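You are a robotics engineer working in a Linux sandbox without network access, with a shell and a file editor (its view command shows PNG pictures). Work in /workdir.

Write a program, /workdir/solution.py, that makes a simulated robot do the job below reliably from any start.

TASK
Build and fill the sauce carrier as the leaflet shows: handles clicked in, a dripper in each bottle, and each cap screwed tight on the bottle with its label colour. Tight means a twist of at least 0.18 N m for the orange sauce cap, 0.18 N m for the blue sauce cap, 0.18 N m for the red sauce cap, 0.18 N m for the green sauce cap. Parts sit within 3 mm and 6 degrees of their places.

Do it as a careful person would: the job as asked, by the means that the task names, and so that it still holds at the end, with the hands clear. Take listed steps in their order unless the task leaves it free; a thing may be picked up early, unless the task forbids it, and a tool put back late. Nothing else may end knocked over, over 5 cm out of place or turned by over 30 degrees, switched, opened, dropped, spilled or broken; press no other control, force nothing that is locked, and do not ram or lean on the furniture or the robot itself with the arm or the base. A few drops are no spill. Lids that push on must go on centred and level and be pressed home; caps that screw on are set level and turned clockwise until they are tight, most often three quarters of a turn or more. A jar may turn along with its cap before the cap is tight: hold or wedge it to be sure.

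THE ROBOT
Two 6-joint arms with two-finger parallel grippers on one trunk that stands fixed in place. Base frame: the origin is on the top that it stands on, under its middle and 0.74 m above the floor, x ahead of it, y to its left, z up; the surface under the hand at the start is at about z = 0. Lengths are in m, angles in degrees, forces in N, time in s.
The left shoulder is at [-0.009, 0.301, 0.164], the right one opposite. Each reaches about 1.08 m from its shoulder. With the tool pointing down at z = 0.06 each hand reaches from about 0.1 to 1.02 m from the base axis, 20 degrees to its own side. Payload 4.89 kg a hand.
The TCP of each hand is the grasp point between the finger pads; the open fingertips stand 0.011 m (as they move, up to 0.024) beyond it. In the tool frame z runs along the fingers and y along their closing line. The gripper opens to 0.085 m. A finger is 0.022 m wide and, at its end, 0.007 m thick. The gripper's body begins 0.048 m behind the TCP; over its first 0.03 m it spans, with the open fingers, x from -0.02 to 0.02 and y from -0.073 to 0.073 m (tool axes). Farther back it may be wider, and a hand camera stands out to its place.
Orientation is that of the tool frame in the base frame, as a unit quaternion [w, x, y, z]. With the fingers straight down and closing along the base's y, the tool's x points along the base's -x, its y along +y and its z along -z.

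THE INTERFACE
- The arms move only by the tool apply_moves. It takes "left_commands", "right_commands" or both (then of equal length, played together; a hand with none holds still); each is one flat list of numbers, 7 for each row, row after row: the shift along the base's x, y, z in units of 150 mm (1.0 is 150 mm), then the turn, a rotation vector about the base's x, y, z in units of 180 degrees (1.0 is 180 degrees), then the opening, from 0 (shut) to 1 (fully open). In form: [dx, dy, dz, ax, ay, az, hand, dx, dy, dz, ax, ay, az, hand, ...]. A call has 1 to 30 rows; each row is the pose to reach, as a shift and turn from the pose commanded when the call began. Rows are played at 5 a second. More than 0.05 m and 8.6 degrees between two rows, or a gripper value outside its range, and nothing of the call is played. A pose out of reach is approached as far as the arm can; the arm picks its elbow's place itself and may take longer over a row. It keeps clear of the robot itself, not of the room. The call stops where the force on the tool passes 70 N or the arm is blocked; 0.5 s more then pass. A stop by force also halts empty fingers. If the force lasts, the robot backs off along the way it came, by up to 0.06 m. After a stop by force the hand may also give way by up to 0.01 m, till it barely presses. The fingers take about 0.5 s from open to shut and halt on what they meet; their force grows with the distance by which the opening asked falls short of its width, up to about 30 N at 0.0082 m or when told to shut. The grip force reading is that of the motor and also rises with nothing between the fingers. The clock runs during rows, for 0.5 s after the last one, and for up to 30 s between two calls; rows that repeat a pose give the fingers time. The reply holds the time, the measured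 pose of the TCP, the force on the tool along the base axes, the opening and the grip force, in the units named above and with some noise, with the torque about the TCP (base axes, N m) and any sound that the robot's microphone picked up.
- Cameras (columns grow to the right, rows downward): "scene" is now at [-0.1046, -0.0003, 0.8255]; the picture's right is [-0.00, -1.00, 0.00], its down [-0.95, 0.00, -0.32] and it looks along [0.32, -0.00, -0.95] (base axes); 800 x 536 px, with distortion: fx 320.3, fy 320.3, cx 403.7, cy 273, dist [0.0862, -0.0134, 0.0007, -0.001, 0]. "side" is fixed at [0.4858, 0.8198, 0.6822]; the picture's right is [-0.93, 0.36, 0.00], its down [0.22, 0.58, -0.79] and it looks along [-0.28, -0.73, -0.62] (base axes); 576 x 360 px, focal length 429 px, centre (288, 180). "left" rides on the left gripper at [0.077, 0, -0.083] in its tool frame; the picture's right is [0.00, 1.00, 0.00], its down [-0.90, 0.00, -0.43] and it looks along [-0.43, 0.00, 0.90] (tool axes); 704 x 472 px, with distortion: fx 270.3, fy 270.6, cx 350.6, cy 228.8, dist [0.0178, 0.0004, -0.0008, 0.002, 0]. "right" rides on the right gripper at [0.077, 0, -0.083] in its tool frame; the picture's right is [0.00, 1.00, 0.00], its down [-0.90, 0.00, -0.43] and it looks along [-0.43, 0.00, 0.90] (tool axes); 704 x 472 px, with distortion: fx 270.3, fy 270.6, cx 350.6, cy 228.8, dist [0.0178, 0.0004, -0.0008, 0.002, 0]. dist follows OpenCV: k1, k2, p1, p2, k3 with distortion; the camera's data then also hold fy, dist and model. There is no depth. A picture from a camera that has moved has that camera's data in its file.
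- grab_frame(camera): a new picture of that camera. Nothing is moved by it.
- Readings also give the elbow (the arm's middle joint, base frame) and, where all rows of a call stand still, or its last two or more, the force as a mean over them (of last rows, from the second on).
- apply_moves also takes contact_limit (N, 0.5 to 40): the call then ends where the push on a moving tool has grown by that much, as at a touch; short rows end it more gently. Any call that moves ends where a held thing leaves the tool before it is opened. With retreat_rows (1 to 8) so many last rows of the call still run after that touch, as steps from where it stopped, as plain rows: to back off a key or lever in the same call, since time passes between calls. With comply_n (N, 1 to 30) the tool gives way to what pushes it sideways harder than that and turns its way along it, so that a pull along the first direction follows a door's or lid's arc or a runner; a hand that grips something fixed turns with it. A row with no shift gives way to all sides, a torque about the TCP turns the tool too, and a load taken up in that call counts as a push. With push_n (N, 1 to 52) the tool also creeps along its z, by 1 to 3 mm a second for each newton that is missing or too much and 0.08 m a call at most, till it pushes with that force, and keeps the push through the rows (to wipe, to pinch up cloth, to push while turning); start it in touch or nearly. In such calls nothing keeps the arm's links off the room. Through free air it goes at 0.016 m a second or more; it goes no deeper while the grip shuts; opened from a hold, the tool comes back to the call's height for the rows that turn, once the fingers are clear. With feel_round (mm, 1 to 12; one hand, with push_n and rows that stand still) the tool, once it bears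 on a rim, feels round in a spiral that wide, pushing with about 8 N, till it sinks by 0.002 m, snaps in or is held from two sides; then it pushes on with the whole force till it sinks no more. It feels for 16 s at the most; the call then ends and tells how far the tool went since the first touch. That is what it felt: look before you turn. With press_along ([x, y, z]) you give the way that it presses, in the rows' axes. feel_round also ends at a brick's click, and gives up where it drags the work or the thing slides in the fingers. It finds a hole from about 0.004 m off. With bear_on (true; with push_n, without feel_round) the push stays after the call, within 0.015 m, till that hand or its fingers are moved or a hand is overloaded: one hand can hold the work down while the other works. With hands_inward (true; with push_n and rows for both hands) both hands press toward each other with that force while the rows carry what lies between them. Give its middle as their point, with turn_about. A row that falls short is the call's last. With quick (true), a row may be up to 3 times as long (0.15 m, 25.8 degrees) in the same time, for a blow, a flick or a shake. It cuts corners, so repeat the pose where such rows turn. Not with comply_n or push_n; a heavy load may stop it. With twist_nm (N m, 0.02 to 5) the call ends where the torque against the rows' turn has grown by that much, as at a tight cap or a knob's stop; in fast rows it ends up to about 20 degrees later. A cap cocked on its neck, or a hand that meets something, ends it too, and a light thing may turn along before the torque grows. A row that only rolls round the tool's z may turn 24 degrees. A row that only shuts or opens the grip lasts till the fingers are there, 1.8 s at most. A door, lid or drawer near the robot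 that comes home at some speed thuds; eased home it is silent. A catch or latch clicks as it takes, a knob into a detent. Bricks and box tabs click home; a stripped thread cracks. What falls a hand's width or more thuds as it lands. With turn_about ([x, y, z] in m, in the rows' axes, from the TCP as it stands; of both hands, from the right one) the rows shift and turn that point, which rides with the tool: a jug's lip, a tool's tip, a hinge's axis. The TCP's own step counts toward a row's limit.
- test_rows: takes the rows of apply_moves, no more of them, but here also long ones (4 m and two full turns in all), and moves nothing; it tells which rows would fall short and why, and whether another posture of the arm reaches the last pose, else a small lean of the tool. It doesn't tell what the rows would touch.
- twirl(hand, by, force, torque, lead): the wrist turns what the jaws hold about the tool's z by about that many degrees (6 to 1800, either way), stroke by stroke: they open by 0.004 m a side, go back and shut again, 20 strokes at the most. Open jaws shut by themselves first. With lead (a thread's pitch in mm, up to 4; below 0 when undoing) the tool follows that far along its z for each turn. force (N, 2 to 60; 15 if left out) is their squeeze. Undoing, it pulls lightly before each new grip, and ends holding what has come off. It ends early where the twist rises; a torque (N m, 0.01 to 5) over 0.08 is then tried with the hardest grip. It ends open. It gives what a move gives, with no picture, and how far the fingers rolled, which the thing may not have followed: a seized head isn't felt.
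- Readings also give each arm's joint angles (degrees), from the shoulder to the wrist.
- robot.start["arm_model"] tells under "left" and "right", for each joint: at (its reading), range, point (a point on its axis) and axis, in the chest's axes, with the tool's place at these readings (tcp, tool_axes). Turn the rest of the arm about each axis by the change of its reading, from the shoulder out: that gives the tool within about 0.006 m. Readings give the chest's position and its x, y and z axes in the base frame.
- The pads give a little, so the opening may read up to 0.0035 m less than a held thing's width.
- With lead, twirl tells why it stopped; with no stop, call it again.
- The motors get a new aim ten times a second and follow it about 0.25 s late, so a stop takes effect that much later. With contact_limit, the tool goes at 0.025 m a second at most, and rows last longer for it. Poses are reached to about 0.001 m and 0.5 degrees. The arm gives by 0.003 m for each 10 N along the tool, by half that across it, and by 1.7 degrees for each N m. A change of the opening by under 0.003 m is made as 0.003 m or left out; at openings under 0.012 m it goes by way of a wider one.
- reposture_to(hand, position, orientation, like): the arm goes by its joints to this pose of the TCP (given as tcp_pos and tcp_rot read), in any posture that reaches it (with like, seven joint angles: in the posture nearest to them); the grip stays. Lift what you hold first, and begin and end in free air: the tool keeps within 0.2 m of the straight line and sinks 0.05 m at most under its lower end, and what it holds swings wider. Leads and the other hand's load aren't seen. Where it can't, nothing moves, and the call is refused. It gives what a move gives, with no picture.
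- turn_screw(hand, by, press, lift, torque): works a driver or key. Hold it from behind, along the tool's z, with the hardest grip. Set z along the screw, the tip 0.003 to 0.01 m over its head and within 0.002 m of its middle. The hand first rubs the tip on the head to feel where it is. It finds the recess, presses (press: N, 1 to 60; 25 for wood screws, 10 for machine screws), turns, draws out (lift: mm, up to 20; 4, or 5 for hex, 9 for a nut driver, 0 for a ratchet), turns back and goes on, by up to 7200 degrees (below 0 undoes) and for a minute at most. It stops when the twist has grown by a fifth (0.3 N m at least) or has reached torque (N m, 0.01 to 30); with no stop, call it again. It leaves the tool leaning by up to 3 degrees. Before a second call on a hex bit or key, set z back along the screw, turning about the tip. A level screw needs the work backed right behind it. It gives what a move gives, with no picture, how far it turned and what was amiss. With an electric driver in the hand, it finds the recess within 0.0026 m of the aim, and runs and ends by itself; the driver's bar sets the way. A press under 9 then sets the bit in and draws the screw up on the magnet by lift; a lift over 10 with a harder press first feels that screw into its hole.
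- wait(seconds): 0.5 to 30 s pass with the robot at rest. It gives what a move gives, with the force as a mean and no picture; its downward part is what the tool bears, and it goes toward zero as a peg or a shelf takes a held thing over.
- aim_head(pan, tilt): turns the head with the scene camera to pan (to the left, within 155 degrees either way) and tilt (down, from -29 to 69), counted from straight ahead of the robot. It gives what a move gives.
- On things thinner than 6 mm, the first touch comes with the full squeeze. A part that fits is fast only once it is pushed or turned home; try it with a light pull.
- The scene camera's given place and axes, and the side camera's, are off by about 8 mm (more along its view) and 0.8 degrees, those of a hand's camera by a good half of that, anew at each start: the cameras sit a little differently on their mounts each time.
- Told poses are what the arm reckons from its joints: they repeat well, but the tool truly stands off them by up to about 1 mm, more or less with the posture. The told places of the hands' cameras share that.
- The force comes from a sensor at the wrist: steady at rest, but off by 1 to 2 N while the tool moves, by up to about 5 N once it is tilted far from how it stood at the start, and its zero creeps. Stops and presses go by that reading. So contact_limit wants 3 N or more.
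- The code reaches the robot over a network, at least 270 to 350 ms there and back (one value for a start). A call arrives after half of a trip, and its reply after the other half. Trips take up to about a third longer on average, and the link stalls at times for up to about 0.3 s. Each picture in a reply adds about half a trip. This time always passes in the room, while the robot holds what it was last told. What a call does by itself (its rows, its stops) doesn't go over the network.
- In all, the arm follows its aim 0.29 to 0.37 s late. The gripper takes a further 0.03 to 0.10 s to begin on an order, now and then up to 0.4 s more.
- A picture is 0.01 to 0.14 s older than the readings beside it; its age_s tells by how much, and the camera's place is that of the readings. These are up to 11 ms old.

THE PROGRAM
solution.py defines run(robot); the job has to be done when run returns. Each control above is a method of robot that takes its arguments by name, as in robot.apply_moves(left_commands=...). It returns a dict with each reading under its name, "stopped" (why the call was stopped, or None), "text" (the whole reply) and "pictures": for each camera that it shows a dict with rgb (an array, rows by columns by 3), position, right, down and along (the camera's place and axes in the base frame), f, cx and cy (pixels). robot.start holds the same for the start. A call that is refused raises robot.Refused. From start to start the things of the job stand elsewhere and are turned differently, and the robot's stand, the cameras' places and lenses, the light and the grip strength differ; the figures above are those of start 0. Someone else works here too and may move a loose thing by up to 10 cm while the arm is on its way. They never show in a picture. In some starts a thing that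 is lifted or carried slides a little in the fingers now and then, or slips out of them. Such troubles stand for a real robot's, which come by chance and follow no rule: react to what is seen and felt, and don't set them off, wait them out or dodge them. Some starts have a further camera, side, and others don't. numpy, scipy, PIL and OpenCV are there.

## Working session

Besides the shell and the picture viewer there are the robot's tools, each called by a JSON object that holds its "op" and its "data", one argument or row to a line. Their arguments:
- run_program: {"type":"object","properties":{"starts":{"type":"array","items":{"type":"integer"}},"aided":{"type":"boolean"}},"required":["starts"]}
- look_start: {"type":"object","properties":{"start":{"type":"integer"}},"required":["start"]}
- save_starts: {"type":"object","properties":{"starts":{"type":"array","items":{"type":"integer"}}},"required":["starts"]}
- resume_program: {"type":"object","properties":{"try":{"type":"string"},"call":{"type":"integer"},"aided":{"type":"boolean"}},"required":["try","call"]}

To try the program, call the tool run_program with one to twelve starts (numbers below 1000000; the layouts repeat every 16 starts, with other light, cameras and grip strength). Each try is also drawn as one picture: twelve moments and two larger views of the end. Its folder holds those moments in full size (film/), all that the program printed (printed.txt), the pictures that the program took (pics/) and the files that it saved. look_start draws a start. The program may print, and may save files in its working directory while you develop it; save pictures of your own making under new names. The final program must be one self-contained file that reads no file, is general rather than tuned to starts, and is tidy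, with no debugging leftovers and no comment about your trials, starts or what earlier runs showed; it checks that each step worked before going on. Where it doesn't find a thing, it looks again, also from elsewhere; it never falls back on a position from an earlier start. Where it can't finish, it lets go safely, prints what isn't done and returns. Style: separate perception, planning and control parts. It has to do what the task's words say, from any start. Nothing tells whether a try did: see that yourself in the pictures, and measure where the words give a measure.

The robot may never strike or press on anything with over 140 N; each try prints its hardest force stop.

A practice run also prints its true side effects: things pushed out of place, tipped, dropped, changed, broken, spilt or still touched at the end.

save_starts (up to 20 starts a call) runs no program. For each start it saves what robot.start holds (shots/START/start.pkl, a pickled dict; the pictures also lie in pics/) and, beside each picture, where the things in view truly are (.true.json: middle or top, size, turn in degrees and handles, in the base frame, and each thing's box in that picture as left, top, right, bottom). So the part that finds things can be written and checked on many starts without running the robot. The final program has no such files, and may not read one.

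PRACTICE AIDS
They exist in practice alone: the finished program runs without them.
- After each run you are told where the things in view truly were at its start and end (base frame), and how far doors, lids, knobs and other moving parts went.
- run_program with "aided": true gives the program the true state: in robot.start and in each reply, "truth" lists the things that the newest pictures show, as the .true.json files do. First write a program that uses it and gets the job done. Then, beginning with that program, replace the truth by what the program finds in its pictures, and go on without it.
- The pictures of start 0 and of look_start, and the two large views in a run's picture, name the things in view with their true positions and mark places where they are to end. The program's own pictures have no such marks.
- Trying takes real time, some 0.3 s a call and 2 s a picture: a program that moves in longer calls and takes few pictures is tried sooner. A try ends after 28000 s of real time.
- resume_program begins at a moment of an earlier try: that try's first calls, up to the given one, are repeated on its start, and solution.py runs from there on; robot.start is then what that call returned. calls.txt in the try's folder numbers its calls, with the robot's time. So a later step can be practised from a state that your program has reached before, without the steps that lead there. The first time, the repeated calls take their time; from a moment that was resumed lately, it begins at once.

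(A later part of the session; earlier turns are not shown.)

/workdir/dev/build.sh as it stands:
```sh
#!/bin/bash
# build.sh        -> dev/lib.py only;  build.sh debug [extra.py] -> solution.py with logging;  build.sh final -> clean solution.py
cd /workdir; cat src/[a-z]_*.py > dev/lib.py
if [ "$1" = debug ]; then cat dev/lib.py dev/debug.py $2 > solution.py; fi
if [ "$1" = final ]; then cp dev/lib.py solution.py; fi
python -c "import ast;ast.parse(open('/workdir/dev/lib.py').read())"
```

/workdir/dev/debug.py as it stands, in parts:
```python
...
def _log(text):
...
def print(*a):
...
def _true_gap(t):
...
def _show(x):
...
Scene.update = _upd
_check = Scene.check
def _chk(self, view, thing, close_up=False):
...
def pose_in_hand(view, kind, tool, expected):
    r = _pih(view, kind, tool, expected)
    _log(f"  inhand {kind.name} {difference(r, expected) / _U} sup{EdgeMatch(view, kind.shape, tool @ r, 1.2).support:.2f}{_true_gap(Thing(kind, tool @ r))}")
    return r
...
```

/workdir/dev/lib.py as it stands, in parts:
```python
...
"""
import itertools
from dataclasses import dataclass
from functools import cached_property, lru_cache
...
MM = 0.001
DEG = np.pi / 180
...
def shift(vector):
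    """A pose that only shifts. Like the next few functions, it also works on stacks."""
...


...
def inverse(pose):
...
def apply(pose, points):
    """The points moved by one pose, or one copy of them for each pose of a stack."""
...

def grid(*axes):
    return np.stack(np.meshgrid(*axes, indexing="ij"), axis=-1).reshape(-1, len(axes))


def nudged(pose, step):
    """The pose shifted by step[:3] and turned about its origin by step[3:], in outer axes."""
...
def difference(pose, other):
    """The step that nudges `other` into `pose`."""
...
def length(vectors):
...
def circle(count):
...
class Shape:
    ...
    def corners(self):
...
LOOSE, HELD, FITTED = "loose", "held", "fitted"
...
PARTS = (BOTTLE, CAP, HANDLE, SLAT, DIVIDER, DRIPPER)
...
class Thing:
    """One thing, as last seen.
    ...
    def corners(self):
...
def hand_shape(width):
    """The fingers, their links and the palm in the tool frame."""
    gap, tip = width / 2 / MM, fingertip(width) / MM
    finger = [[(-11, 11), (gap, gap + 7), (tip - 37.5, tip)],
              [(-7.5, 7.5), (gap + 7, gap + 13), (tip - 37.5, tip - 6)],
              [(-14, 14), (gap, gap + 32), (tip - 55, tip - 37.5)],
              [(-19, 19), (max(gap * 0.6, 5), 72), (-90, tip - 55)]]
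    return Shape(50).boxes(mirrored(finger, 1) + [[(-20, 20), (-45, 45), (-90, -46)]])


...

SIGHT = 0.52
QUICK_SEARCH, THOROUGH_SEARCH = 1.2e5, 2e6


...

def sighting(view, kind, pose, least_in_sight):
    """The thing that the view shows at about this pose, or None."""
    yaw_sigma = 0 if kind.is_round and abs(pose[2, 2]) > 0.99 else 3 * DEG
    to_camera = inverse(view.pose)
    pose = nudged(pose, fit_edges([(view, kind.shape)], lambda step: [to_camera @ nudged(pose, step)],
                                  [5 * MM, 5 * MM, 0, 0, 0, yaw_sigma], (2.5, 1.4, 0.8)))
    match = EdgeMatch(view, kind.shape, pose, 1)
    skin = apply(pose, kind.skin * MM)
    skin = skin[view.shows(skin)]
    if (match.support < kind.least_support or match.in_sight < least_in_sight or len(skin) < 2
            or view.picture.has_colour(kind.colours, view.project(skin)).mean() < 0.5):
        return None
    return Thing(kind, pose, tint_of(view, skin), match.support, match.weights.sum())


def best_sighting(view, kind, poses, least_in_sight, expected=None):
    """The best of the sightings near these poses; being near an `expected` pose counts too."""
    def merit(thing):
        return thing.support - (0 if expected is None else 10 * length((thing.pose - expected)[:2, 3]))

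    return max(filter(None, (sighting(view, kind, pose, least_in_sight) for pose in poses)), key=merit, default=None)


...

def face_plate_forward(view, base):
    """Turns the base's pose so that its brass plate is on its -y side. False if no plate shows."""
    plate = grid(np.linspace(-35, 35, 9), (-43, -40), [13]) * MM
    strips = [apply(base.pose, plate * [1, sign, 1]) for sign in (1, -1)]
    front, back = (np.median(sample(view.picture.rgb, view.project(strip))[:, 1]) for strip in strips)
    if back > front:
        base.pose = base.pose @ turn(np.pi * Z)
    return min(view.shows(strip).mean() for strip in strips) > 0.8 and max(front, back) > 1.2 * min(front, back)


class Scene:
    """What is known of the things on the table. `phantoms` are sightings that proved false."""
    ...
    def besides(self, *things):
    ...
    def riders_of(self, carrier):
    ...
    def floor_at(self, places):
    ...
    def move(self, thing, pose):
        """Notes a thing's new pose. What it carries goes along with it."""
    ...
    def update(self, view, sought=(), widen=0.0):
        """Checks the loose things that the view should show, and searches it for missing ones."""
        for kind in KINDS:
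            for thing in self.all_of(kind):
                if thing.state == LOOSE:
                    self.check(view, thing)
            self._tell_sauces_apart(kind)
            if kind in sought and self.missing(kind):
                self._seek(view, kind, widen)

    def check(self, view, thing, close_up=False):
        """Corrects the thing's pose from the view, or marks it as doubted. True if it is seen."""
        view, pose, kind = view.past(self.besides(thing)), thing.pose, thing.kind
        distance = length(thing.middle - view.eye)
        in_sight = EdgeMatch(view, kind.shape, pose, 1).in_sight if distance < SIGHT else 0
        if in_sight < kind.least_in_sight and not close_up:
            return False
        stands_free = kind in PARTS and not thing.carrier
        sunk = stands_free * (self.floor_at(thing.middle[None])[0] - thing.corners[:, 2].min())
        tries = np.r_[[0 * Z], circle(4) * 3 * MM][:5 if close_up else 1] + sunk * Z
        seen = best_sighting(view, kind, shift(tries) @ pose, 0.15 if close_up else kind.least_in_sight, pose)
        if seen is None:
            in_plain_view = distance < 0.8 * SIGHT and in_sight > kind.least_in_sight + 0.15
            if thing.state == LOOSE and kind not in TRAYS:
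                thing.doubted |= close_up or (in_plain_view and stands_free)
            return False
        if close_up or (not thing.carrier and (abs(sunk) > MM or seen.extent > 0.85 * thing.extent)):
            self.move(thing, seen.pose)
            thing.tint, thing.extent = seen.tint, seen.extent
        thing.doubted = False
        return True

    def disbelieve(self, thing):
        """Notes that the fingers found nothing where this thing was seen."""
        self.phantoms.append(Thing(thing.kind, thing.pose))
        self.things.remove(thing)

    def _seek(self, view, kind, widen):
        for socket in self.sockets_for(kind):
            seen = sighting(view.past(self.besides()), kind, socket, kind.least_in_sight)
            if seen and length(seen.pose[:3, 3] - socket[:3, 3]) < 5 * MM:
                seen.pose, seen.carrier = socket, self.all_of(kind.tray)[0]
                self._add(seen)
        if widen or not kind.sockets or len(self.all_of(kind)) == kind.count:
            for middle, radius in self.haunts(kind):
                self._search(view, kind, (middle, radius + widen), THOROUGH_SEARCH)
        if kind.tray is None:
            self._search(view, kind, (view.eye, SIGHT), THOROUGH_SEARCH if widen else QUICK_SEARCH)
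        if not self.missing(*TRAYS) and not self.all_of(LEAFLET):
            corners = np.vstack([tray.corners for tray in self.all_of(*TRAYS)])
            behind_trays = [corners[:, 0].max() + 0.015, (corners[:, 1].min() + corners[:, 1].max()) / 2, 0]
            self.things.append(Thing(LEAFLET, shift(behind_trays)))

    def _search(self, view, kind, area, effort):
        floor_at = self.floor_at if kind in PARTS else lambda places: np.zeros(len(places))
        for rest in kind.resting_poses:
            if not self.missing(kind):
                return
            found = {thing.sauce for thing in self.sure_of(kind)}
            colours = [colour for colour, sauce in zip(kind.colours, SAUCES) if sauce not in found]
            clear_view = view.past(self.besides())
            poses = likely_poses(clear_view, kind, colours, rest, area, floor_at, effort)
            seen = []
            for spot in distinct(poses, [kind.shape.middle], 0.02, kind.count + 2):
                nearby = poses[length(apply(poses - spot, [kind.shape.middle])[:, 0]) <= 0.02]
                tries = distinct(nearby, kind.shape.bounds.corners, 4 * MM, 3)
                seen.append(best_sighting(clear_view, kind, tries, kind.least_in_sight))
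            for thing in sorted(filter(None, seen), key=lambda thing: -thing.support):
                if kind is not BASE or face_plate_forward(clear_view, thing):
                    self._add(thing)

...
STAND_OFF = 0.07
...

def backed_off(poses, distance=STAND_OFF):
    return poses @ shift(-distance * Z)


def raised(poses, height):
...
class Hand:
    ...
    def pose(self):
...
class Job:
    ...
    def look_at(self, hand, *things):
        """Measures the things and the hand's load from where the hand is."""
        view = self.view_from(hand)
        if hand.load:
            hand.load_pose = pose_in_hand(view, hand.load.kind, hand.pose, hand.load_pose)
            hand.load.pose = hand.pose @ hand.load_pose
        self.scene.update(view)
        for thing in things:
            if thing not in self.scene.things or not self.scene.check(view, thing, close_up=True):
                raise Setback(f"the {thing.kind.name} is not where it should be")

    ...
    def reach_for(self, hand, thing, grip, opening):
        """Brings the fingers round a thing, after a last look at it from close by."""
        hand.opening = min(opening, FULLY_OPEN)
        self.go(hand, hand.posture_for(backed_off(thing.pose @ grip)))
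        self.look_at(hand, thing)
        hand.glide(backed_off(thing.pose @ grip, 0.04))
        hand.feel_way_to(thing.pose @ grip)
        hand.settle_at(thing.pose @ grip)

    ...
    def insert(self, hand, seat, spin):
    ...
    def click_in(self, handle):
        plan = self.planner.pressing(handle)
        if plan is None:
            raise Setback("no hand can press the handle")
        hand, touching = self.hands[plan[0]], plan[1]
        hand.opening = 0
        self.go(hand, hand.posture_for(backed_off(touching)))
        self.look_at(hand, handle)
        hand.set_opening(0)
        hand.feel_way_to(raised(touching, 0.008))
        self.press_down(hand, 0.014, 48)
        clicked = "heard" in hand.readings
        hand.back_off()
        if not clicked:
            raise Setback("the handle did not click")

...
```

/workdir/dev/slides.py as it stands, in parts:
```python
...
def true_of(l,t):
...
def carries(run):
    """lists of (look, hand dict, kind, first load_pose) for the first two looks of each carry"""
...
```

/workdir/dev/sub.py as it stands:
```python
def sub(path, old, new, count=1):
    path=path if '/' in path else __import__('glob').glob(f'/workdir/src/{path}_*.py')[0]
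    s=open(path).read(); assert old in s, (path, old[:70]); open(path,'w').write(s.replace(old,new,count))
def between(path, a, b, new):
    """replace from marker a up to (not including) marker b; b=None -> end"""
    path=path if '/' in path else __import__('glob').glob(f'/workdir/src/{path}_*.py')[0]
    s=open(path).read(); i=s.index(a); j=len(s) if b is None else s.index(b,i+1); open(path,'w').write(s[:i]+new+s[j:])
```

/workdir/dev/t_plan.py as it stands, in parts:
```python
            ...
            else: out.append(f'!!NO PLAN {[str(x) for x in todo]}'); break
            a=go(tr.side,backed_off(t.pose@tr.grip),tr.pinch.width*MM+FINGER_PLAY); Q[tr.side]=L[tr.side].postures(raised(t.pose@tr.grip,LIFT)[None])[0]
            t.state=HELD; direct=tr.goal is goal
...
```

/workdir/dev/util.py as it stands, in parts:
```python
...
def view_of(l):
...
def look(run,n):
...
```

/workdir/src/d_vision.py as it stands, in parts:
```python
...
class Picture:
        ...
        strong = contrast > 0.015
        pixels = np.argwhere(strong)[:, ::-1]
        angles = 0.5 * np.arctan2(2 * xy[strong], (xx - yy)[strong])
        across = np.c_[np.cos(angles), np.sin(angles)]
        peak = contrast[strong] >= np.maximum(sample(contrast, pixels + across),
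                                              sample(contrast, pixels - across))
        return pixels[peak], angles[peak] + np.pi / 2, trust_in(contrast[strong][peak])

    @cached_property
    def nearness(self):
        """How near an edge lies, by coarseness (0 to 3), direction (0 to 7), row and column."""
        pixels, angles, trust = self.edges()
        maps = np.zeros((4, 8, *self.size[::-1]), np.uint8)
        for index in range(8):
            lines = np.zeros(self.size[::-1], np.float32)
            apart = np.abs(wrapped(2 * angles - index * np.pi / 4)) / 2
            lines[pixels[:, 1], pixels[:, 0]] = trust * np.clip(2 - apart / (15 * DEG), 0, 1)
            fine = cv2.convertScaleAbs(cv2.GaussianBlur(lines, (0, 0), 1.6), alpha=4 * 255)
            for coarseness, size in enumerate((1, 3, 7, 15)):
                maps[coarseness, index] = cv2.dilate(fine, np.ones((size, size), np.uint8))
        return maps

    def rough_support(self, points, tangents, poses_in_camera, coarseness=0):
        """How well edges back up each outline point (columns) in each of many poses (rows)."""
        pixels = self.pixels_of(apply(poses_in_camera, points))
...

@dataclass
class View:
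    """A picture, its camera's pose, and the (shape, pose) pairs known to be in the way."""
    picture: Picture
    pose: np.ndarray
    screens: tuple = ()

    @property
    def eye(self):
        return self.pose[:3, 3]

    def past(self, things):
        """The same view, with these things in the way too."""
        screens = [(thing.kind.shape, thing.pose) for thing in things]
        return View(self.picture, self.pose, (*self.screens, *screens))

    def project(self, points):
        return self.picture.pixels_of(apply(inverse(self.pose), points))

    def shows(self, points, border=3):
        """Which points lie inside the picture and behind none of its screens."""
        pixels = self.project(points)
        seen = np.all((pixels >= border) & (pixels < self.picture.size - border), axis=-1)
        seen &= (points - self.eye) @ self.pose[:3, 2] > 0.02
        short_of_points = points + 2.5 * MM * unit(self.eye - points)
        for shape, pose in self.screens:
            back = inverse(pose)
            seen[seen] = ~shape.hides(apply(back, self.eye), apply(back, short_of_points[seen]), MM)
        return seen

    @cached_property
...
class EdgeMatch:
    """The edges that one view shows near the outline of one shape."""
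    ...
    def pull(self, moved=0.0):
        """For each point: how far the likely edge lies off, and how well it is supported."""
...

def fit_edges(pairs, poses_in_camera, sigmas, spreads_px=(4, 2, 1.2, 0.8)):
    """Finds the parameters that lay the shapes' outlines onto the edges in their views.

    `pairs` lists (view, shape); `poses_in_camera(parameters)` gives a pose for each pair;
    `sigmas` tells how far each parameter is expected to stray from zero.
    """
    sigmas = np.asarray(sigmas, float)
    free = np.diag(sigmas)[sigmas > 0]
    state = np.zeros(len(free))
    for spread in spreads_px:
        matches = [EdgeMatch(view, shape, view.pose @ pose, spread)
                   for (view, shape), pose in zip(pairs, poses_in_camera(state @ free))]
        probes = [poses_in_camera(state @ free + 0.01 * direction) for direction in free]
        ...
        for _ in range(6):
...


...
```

View /workdir/pics/a.png

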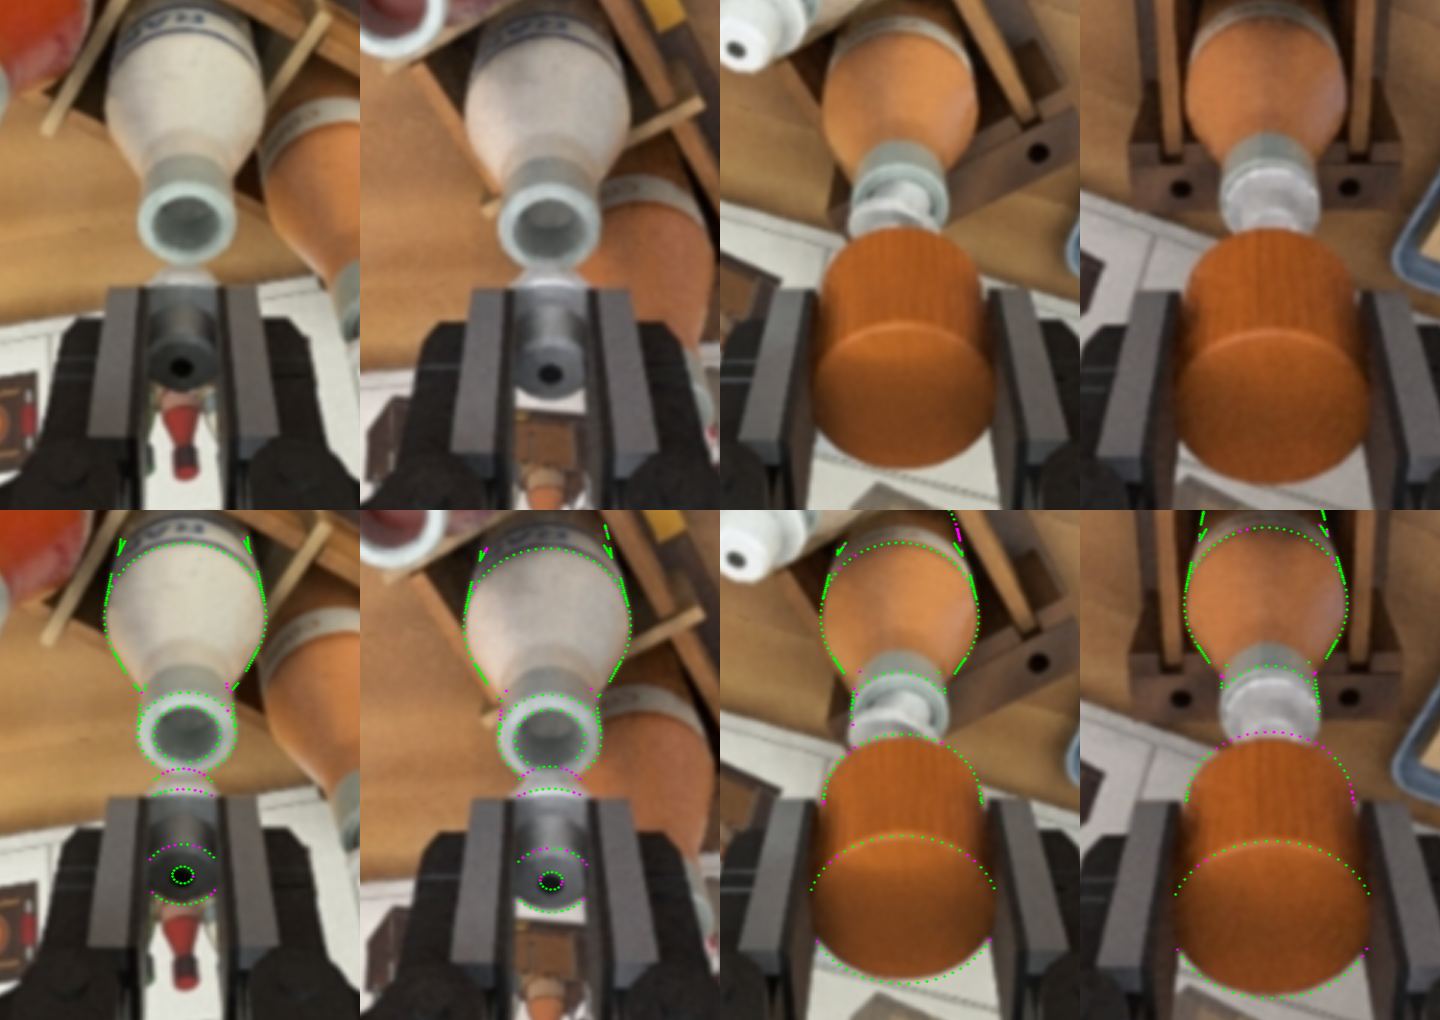

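```bash
cd /workdir && awk '$1>=487 && $1<=540' runs/016_start3/log.txt | grep -v -E "route|update" | cut -c1-170
```

```text
487 917   inhand cap [-0.5  -0.    0.52 -0.   -0.39  0.  ] sup0.74
487 917   closeup True <orange bottle [321.9 229.3  12. ] y51.4 up1.00 fitted> moved[-1.78 -1.    0.  ] sup0.70 true-est[ 0.1 -0.3  0. ] yaw-39.0 tilt0
487 917 slide_in left [321.9 229.3 146. ] 0.0210 fitted <orange bottle [321.9 229.3  12. ] y51.4 up1.00 fitted>
488 919   mv l n3  p[321.8 228.8 217.6] w29.0 F[-0.4  0.2 -0.1] T[-0.03 -0.05  0.01] 
488 919 lower_load left [321.9 229.3 146. ] 0.0240
489 921   mv l n4 {'contact_limit': 5} p[321.6 228.5 208.3] w29.0 F[-0.4  0.6 -0.4] T[-0.08 -0.04  0.01] 
490 922   mv l n1  p[321.7 228.5 207.2] w29.0 F[-0.4  0.5  0. ] T[-0.06 -0.05  0.02] 
491 923   mv l n1  p[322.  228.5 207.3] w29.0 F[-0.8  0.5 -0.2] T[-0.06 -0.1   0.01] 
492 924   mv l n1  p[321.3 229.5 207. ] w29.0 F[-0.7  0.7  0.1] T[-0.1  -0.11  0.01] 
493 926   mv l n1  p[322.6 228.9 206.9] w29.0 F[-1.   0.8  0. ] T[-0.1  -0.13  0.01] 
494 928   mv l n16 {'contact_limit': 6} p[322.9 229.3 203.5] w29.0 F[-0.5  1.2  1.6] T[-0.08 -0.05  0.01] {'stopped': 'stopped in row 6 (left hand): touch li', 'stopped i
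494 928   lower_load -> 0.0202 cpu0.0
495 929   mv l n2  p[322.1 229.1 205.8] w29.0 F[-0.7  0.4 -0.5] T[-0.05 -0.1   0.01] 
495 929 lower_load left [322.6 229.8 146. ] 0.0232
496 930   mv l n2 {'contact_limit': 5} p[321.9 229.1 206.9] w29.0 F[-1.   0.3 -0.5] T[-0.05 -0.12  0.01] 
497 932   mv l n1  p[323.2 229.1 206.8] w29.0 F[-0.7  0.5 -0.9] T[-0.09 -0.09  0.01] 
498 933   mv l n1  p[322.5 229.3 206.2] w29.0 F[-0.7  0.8 -0.6] T[-0.11 -0.09  0.01] 
499 935   mv l n15 {'contact_limit': 6} p[323.2 229.7 203. ] w29.0 F[-0.5  1.4  1.8] T[-0.06 -0.08 -0.01] {'stopped': 'stopped in row 5 (left hand): touch li', 'stopped i
499 935   lower_load -> 0.0197 cpu0.0
500 936   mv l n2  p[322.4 229.2 205.8] w29.0 F[-0.8  1.  -0.5] T[-0.14 -0.1   0.  ] 
500 936 lower_load left [321.7 230.1 146. ] 0.0227
501 937   mv l n2 {'contact_limit': 5} p[322.4 229.2 205.8] w29.0 F[-0.6  1.  -0.5] T[-0.14 -0.09  0.  ] 
502 938   mv l n1  p[320.8 230.1 205.8] w29.0 F[-0.7  0.5 -0.3] T[-0.08 -0.09 -0.01] 
503 940   mv l n1  p[322.2 229.3 206.8] w29.0 F[-0.6  0.2 -0.7] T[-0.03 -0.08 -0.01] 
504 941   mv l n1  p[320.9 229.7 205.7] w29.0 F[-0.3  0.9 -0.3] T[-0.12 -0.03  0.01] 
505 942   mv l n1  p[321.8 230.3 205.6] w29.0 F[-0.6  1.1  0.1] T[-0.16 -0.07  0.01] 
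506 946   mv l n15 {'contact_limit': 6} p[322.3 230.1 181.1] w29.0 F[-0.6  0.9  0.6] T[-0.14 -0.03  0.01] {'stopped': 'stopped in row 15 (left hand): touch l', 'stopped i
506 946   lower_load -> -0.0022 cpu0.0
507 948   mv l n2  p[322.3 230.1 181. ] w43.2 F[-0.6  1.1 -0.1] T[-0.15 -0.07  0.02] 
508 950   mv l n6  p[322.4 231.4 251.7] w43.2 F[-0.9  0.6 -0.4] T[-0.08 -0.11 -0.01] 
508 950 screw_on <orange cap [321.9 229.3 146. ] y36.4 up1.00 fitted>
508 950 reach_for left <orange cap [321.9 229.3 146. ] y36.4 up1.00 fitted> [ 0.  0. 36.] 0.0437
509 953   mv l n11  p[321.3 229.8 251. ] w43.2 F[-0.7  0.2 -0.6] T[-0.04 -0.08  0.  ] 
510 953   closeup True <orange cap [321.7 228.4 146. ] y36.4 up1.00 fitted> moved[-0.16 -0.95  0.  ] sup0.73
511 956   mv l n3  p[322.4 228.  222.5] w43.2 F[-0.9  0.3  0. ] T[-0.04 -0.11  0.01] 
512 958   mv l n10 {'contact_limit': 6} p[321.1 228.4 182.3] w43.2 F[-0.5  0.6  0. ] T[-0.08 -0.06  0.01] 
513 960   mv l n1  p[321.5 228.7 181.4] w43.2 F[-0.5  0.2 -0.3] T[-0.03 -0.06  0.01] 
514 961   mv l n1  p[322.1 227.8 182.4] w43.2 F[-0.6  0.4 -0.7] T[-0.05 -0.07  0.  ] 
515 962   mv l n1  p[321.8 228.9 182.2] w43.2 F[-0.7  0.5 -0.3] T[-0.08 -0.1   0.  ] 
516 963   mv l n1  p[321.9 228.6 181.4] w43.2 F[-0.9 -0.2 -0.2] T[ 0.03 -0.12  0.  ] 
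517 965   mv l n2  p[321.8 228.5 181.5] w28.7 F[-0.7 -0.1  0.3] T[-0.04 -0.12  0.  ] 
518 971   mv l n23 {'push_n': 8} p[322.  227.6 180.1] w28.7 F[-0.3  0.7  6.7] T[ 0.   -0.09  0.02] 
519 976   mv l n24 {'push_n': 8} p[321.4 228.4 178.6] w28.7 F[-1.1  0.2  7.2] T[-0.12 -0.08  0.02] 
520 978   mv l n2  p[321.3 228.5 178.6] w43.2 F[-0.3  0.3 -0.2] T[-0.04 -0.02  0.  ] 
521 981   mv l n10 {'quick': True} p[321.2 228.8 175. ] w43.2 F[-0.8  0.8 -0.2] T[-0.12 -0.09  0.  ] 
522 984   mv l n10 {'quick': True} p[322.2 228.2 175.1] w43.2 F[-0.4  0.2 -0.3] T[-0.02 -0.05  0.  ] 
523 986   mv l n2  p[322.1 228.3 175.3] w29.0 F[-0.8  0.6  0. ] T[-0.08 -0.07  0.  ] 
524 991   mv l n23 {'push_n': 8} p[321.9 228.4 174. ] w29.0 F[-0.6  0.8  5.5] T[-0.07  0.07  0.03] 
525 997   mv l n24 {'push_n': 8} p[321.6 228.4 173.3] w29.0 F[-1.8  1.3  7.8] T[-0.1   0.09  0.07] 
526 999   mv l n2  p[321.5 228.5 173.2] w43.2 F[-0.7  0.  -0.2] T[ 0.   -0.09 -0.01] 
527 1002   mv l n10 {'quick': True} p[321.9 228.7 169.9] w43.2 F[-0.5  0.5  0.4] T[-0.07 -0.05  0.  ] 
528 1005   mv l n10 {'quick': True} p[322.1 228.3 170. ] w43.2 F[-0.8  0.6  0.1] T[-0.07 -0.1   0.  ] 
529 1007   mv l n4  p[321.5 228.2 204.4] w43.2 F[-0.8  0.5 -1.1] T[-0.08 -0.11 -0.01] 
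530 1008   mv l n2  p[321.6 228.2 204.3] w0.0 F[-0.5  0.5 -0.8] T[-0.08 -0.06 -0.01] 
531 1011   mv l n10 {'contact_limit': 5} p[322.1 227.9 193.5] w0.0 F[-1.   0.2  0.5] T[ 0.   -0.07  0.  ] {'stopped': 'stopped in row 9 (left hand): touch li', 'stopped i
532 1014   mv l n8 {'push_n': 50, 'press_along': [0, 0, -1], 'bear_on': True} p[323.4 228.1 193. ] w0.0 F[-7.1  1.1 51.9] T[0.14 0.31 0.01] 
533 1016   mv l n9 {'push_n': 50, 'bear_on': True} p[322.4 227.4 192.9] w0.0 F[-3.5 -0.7 50.2] T[ 0.01 -0.03  0.23] 
534 1019   mv l n9 {'push_n': 50, 'bear_on': True} p[322.5 228.2 192.9] w0.0 F[-2.7 -2.2 49.8] T[-0.15 -0.1   0.26] 
535 1022   mv l n9 {'push_n': 50, 'bear_on': True} p[322.3 228.3 192.9] w0.0 F[ 1.8 -2.1 51.9] T[-0.28 -0.08  0.3 ] 
536 1024   mv l n6  p[317.3 229.5 242.6] w0.0 F[-0.4  0.4 -0.2] T[-0.07 -0.04  0.  ] 
536 1024 PRINT Setback: the left arm fell short of its aim.
536 1024 recover 
536 1024 screw_on <orange cap [321.7 228.4 140. ] y36.4 up1.00 fitted>
536 1024 reach_for left <orange cap [321.7 228.4 140. ] y36.4 up1.00 fitted> [-0.  0. 36.] 0.0437
537 1028   mv l n14  p[322.7 228.9 245.4] w43.2 F[-0.9  0.9  0.1] T[-0.13 -0.12  0.01] 
538 1028   closeup True <orange cap [320.9 229.7 140. ] y36.4 up1.00 fitted> moved[-0.82  1.34  0.  ] sup0.76
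539 1030   mv l n3  p[320.2 228.9 216.7] w43.2 F[-0.5  0.4  0.1] T[-0.06 -0.05  0.  ] 
540 1033   mv l n10 {'contact_limit': 6} p[321.  229.7 175.8] w43.2 F[-0.8  0.1  0.6] T[-0.02 -0.11  0.02] 
```

```bash
cd /workdir
python - <<'E'
import sys; sys.path.insert(0,'dev')
from sub import *
between('d','''    @cached_property
    def support(self):''','def fit_edges','''    @property
    def support(self):
        return support_of([self])


def support_of(matches):
    """The share of the outlines in sight that lies on edges, in the direction where it is least."""
    whole, backed = np.eye(2), np.zeros((2, 2))
    for match in matches:
        weighted = match.normals.T * match.weights
        whole += weighted @ match.normals
        backed += weighted * match.pull()[1] @ match.normals
    return np.linalg.eigvals(np.linalg.solve(whole, backed)).real.min()


''')
sub('b','''    @cached_property
    def middle(self):''','''    @cached_property
    def crosswise(self):
        """The same shape with only the edges along its y; the others tell little when seen edge-on."""
        shape, along_y = copy.copy(self), np.abs(self.tangents[:, 1]) > 0.99
        shape.points, shape.tangents = self.points[along_y], self.tangents[along_y]
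        return shape

    @cached_property
    def middle(self):''')
sub('a','import itertools\n','import copy\nimport itertools\n')
sub('c','(-45, 45), (-90, -46)','(-45, 45), (-90, -54)')
between('e','def best_sighting','def face_plate_forward','''def best_sighting(view, kind, poses):
    seen = [sighting(view, kind, pose) for pose in poses]
    return max(filter(None, seen), key=lambda thing: thing.support, default=None)


def fit_together(views, things, motion, sigma, spreads_px):
    """Refines the level motion that lays the things, as one body, onto the edges in their views.

    Gives the support and the motion.
    """
    pivot = shift(things[0].middle)
    turns = not (things[0].kind.is_round and things[0].upright)

    def moved(step):
        return nudged(pivot, step) @ inverse(pivot) @ motion

    pairs = [(view, thing.kind.shape) for view, thing in zip(views, things)]
    motion = moved(fit_edges(pairs, lambda step: inverse(views[0].pose) @ moved(step) @ [t.pose for t in things],
                             sigma * np.array([1, 1, 0, 0, 0, 10 * turns]), spreads_px))
    return support_of([EdgeMatch(*pair, motion @ thing.pose, 1.2) for pair, thing in zip(pairs, things)]), motion


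def pose_in_hand(view, kind, tool_pose, expected):
    """The held part's pose in the tool frame, as the hand's camera shows it.

    One picture can't tell every slip from every other, so the likely ones are preferred:
    none at all, then a slide straight down.
    """
    shape = kind.shape if kind.shape.cones else kind.shape.crosswise
    to_camera, pads = inverse(view.pose) @ tool_pose, shift(0.019 * Z)

    def slipped(slip):
        return nudged(pads, slip) @ inverse(pads) @ expected

    def fitted(slip):
        slip = slip + fit_edges([(view, shape)], lambda step: [to_camera @ slipped(slip + step)],
                                [0.25 * MM, 0.4 * MM, 0.3 * MM + 0.7 * MM * slip.any(), 0, 1.5 * DEG, 0], (2, 1.2))
        return mean_support(EdgeMatch(view, shape, tool_pose @ slipped(slip), 1)), slip

    down = np.r_[-tool_pose[2, :3], 0, 0, 0]
    guesses = [(0, 0 * down)] + [(0.07, down * depth * MM) for depth in np.arange(2, 19, 2)]
    guesses += [(0.16, np.r_[X * size * MM, 0, 0, 0]) for size in (-8, -6, -4, -2, 2, 4, 6, 8)]
    guesses += [(0.12, np.r_[0, 0, 0, Y * size * DEG]) for size in (-16, -12, -8, -4, 4, 8, 12, 16)]
    fits = [(support - handicap, slip) for handicap, guess in guesses for support, slip in [fitted(guess)]]
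    return slipped(max(fits, key=lambda fit: fit[0])[1] * [1, 0, 1, 0, 1, 0])


''')
sub('e','mean_support(EdgeMatch(view, shape, tool_pose @ slipped(slip), 1))','EdgeMatch(view, shape, tool_pose @ slipped(slip), 1).mean_support')
sub('d','''    @property
    def support(self):''','''    @property
    def mean_support(self):
        return self.weights @ self.pull()[1] / (self.weights.sum() + 1)

    @property
    def support(self):''')
sub('e','def sighting(view, kind, pose, least_in_sight):','def sighting(view, kind, pose):')
sub('e','match.in_sight < least_in_sight','match.in_sight < kind.least_in_sight')
between('e','    def check(self, view, thing','    def disbelieve','''    def check(self, view, thing):
        """Corrects the pose of a thing that stands free, or marks it as doubted."""
        view, kind = view.past(self.besides(thing)), thing.kind
        distance = length(thing.middle - view.eye)
        in_sight = EdgeMatch(view, kind.shape, thing.pose, 1).in_sight if distance < SIGHT else 0
        if in_sight < kind.least_in_sight:
            return
        sunk = (kind in PARTS) * (self.floor_at(thing.middle[None])[0] - thing.corners[:, 2].min())
        seen = sighting(view, kind, raised(thing.pose, sunk))
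        if seen is None:
            thing.doubted |= kind in PARTS and distance < 0.8 * SIGHT and in_sight > kind.least_in_sight + 0.15
            return
        if abs(sunk) > MM or seen.extent > 0.85 * thing.extent:
            self.move(thing, seen.pose)
            thing.tint, thing.extent = seen.tint, seen.extent
        thing.doubted = False

    def measure(self, view, thing):
        """Corrects a thing's pose from a close look. False if it is not there.

        Parts that sit snugly in a carrier have many edges that look alike, so they and the
        carrier are first fitted as one.
        """
        whole = thing.carrier if thing.carrier and thing.kind.sockets else thing
        group = [whole] + [rider for rider in self.riders_of(whole) if rider.kind.sockets and not rider.doubted]
        views = [view.past(self.besides(member)) for member in group]
        fits = [fit_together(views, group, shift(offset), 4 * MM, (2.5, 1.4, 0.8))
                for offset in np.r_[[0 * Z], circle(4) * 3 * MM]]
        support, motion = max(fits, key=lambda fit: fit[0] - 10 * length(apply(fit[1], thing.middle) - thing.middle))
        own_support, own_motion = fit_together([view.past(self.besides(thing))], [thing], motion, 0.5 * MM, (1.2, 0.8))
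        if (support if thing is whole else own_support) < CLOSE_SUPPORT:
            thing.doubted = thing.state == LOOSE
            return False
        own_pose = own_motion @ thing.pose
        self.move(whole, motion @ whole.pose)
        self.move(thing, own_pose)
        thing.doubted = False
        return True

''')
sub('e','''                if thing.state == LOOSE:
                    self.check(view, thing)''','''                if thing.state == LOOSE and not thing.carrier:
                    self.check(view, thing)''')
sub('e','kind, socket, kind.least_in_sight)','kind, socket)')
sub('e','kind, tries, kind.least_in_sight)','kind, tries)')
sub('e','SIGHT = 0.52\n','SIGHT = 0.52\nCLOSE_SUPPORT = 0.35\n')
between('g','def backed_off','@dataclass\nclass Transfer','')
sub('b','def grid(*axes):','''def raised(pose, height):
    return shift(height * Z) @ pose


def backed_off(pose, distance):
    """The pose drawn back along its own z."""
    return pose @ shift(-distance * Z)


def grid(*axes):''')
sub('i','backed_off(thing.pose @ grip)','backed_off(thing.pose @ grip, STAND_OFF)')
sub('i','backed_off(touching)','backed_off(touching, STAND_OFF)')
sub('i','self.scene.check(view, thing, close_up=True)','self.scene.measure(view, thing)')
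sub('dev/t_plan.py','backed_off(t.pose@tr.grip)','backed_off(t.pose@tr.grip,STAND_OFF)',9)
between('dev/debug.py','_check = Scene.check','_pih =','''_check = Scene.measure
def _chk(self, view, thing):
    p = thing.pose; t0 = _tm.process_time(); r = _check(self, view, thing)
    _log(f"  closeup {r} {_show(thing)} moved{(difference(thing.pose, p) / _U)[[0, 1, 5]]} sup{EdgeMatch(view.past(self.besides(thing)), thing.kind.shape, thing.pose, 1.2).support:.2f}{_true_gap(thing)} cpu{_tm.process_time() - t0:.1f}")
    return r
Scene.measure = _chk
''')
sub('dev/debug.py','tool @ r, 1.2).support','tool @ r, 1.2).mean_support')
E
dev/build.sh; cat > dev/t_inhand.py <<'E'
from util import *
from slides import carries,true_of
for s in sys.argv[2:]:
    run=f'{sys.argv[1]}_start{s}'; o=[]; t0=time.time(); n=0
    for c in carries(run):
        P=c[0][3]
        for l,h,k,first in c:
            P=pose_in_hand(view_of(l),k,h['pose'],P); n+=1
        x=true_of(l,Thing(k,h['pose']@first)); d=(apply(P,k.shape.middle)-apply(first,k.shape.middle))*1000; pit=difference(P,first)[4]/DEG
        tr=(apply(inverse(h['pose']),x['centre'])-apply(first,k.shape.middle))*1000 if x else np.zeros(3)
        o.append(f"{k.name[:2]}{l['n']}({d[0]:.1f},{d[2]:.1f},{pit:.1f}/{x and x.get('tilt',0)})"+('!!'+str(tr.round(1)) if length(d-tr)>1.7 else ''))
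    print(s,round((time.time()-t0)/max(n,1),1),' '.join(o))
E
cat > dev/par.sh <<'E'
#!/bin/bash
# par.sh script RUN starts... : split over two cores
cd /workdir/dev; s=$1; r=$2; shift; shift; a=(); b=(); i=0; for x in "$@"; do if (( i++ % 2 )); then b+=($x); else a+=($x); fi; done
export OMP_NUM_THREADS=1 OPENBLAS_NUM_THREADS=1
python $s $r "${a[@]}" > /tmp/o1 2>&1 & python $s $r "${b[@]}" > /tmp/o2 2>&1; wait; cat /tmp/o1 /tmp/o2
E
chmod +x dev/par.sh; dev/par.sh t_inhand.py 016 1 3 5 7 8 10 12 13 14 15
```

```text
1 0.3 sl56(-0.1,-0.0,-0.8/0) sl80(-0.3,4.4,-0.3/0)!![ 0.6 -0.2  0.3] sl106(-0.2,-0.1,-0.9/0) sl152(-0.3,-0.2,-0.8/1) sl182(-0.2,3.5,0.1/0)!![ 0.   0.5 -0.3]
5 0.3 sl65(0.0,0.2,-0.8/1)
8 0.3 sl33(0.0,0.2,-0.4/0) sl50(-0.2,-0.0,-0.6/0) di73(-0.1,0.0,-0.2/0) di92(-0.0,0.1,-0.2/0) di113(-0.4,-0.2,-0.2/0) bo136(0.2,-0.1,0.1/1) bo155(0.1,0.2,0.2/0) bo175(0.9,0.4,0.3/0) bo191(-0.1,-0.1,-0.0/0) dr213(-0.6,-0.2,-0.5/4) dr232(-0.6,-0.3,-0.6/4) dr250(-0.4,-0.1,0.1/2) dr360(-0.7,-0.4,-0.3/3) dr393(-0.4,-0.1,-0.9/2) dr500(-0.8,-0.3,-1.9/0) ca549(-0.3,0.8,-1.1/None)
12 0.2 sl48(-0.2,-0.3,-0.0/1)
14 0.3 sl27(-0.0,0.1,-0.4/0) sl43(-0.0,0.1,-0.1/0) di59(-0.4,-0.1,-0.1/0) di83(-0.1,0.1,-0.1/0) di105(-0.3,-2.0,-1.2/0) bo124(-0.2,0.3,-0.1/0) bo146(-0.2,0.5,-0.1/0) bo162(0.3,0.5,0.1/0) bo182(-0.0,0.2,-0.1/0) dr206(-0.3,0.0,-0.7/3) dr313(0.1,0.3,1.2/3) dr336(-1.6,-1.6,-11.8/1)!![-0.9  0.3  0.7] dr351(-0.5,-0.2,0.3/2) dr462(-0.9,-0.5,-1.2/2) dr579(-0.4,-0.0,-0.9/1) dr677(-0.4,-0.1,-0.4/2) dr699(-0.6,0.1,-2.3/2) ca739(-3.2,3.7,-1.5/None)!![0. 0. 0.]
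3 0.4 sl28(0.1,0.1,-0.5/0) sl48(0.4,0.3,-0.5/0) di68(-0.1,0.9,-0.6/0) di91(0.2,0.2,-0.1/0) di112(0.3,0.2,-0.0/0) di164(0.1,0.1,0.1/0) bo188(-0.1,0.1,-0.2/1) bo212(0.2,0.3,-0.1/0) bo233(0.1,0.2,-0.0/0) bo257(-0.0,0.2,0.1/0) dr302(-0.6,0.0,-2.3/3) dr323(-0.5,-0.0,-2.1/1) dr389(-0.5,-0.1,-2.3/5) dr414(-0.5,0.2,-2.2/3) dr433(-0.5,-0.0,-1.4/4) ca487(-1.0,2.0,-1.2/None)!![0. 0. 0.]
7 0.2 sl46(0.1,0.1,-0.6/0) sl63(0.1,0.0,-0.5/0) sl89(-0.1,-0.1,-0.2/1) sl115(-0.1,-0.1,-0.2/0) sl145(0.1,-0.1,-0.2/0)
10 0.2 sl39(-0.3,0.1,0.0/0) sl60(0.1,0.3,0.2/1) di82(-4.2,2.3,-18.2/2)!![ 8.2  0.3 -0.5] di183(7.8,0.2,-0.0/4) di200(-0.2,0.7,0.1/0) di223(0.1,0.2,0.2/1) di252(0.0,0.2,-0.3/0) di278(0.1,0.2,-0.2/1) di304(0.1,0.3,-0.3/0)
13 0.2 sl43(-0.3,-0.2,-1.5/0) sl145(-0.3,-0.3,-1.1/0) sl165(0.1,9.0,2.3/1)!![-0.3 -0.1  0.2] sl229(0.5,8.3,2.9/1)!![0.4 0.6 0.2] sl301(0.4,7.4,4.4/1)!![-1.2 -0.2  0.4]
15 0.2 sl54(0.2,4.9,0.2/1) sl182(-0.1,0.0,-0.0/0) sl290(0.1,0.1,-0.1/1)
```

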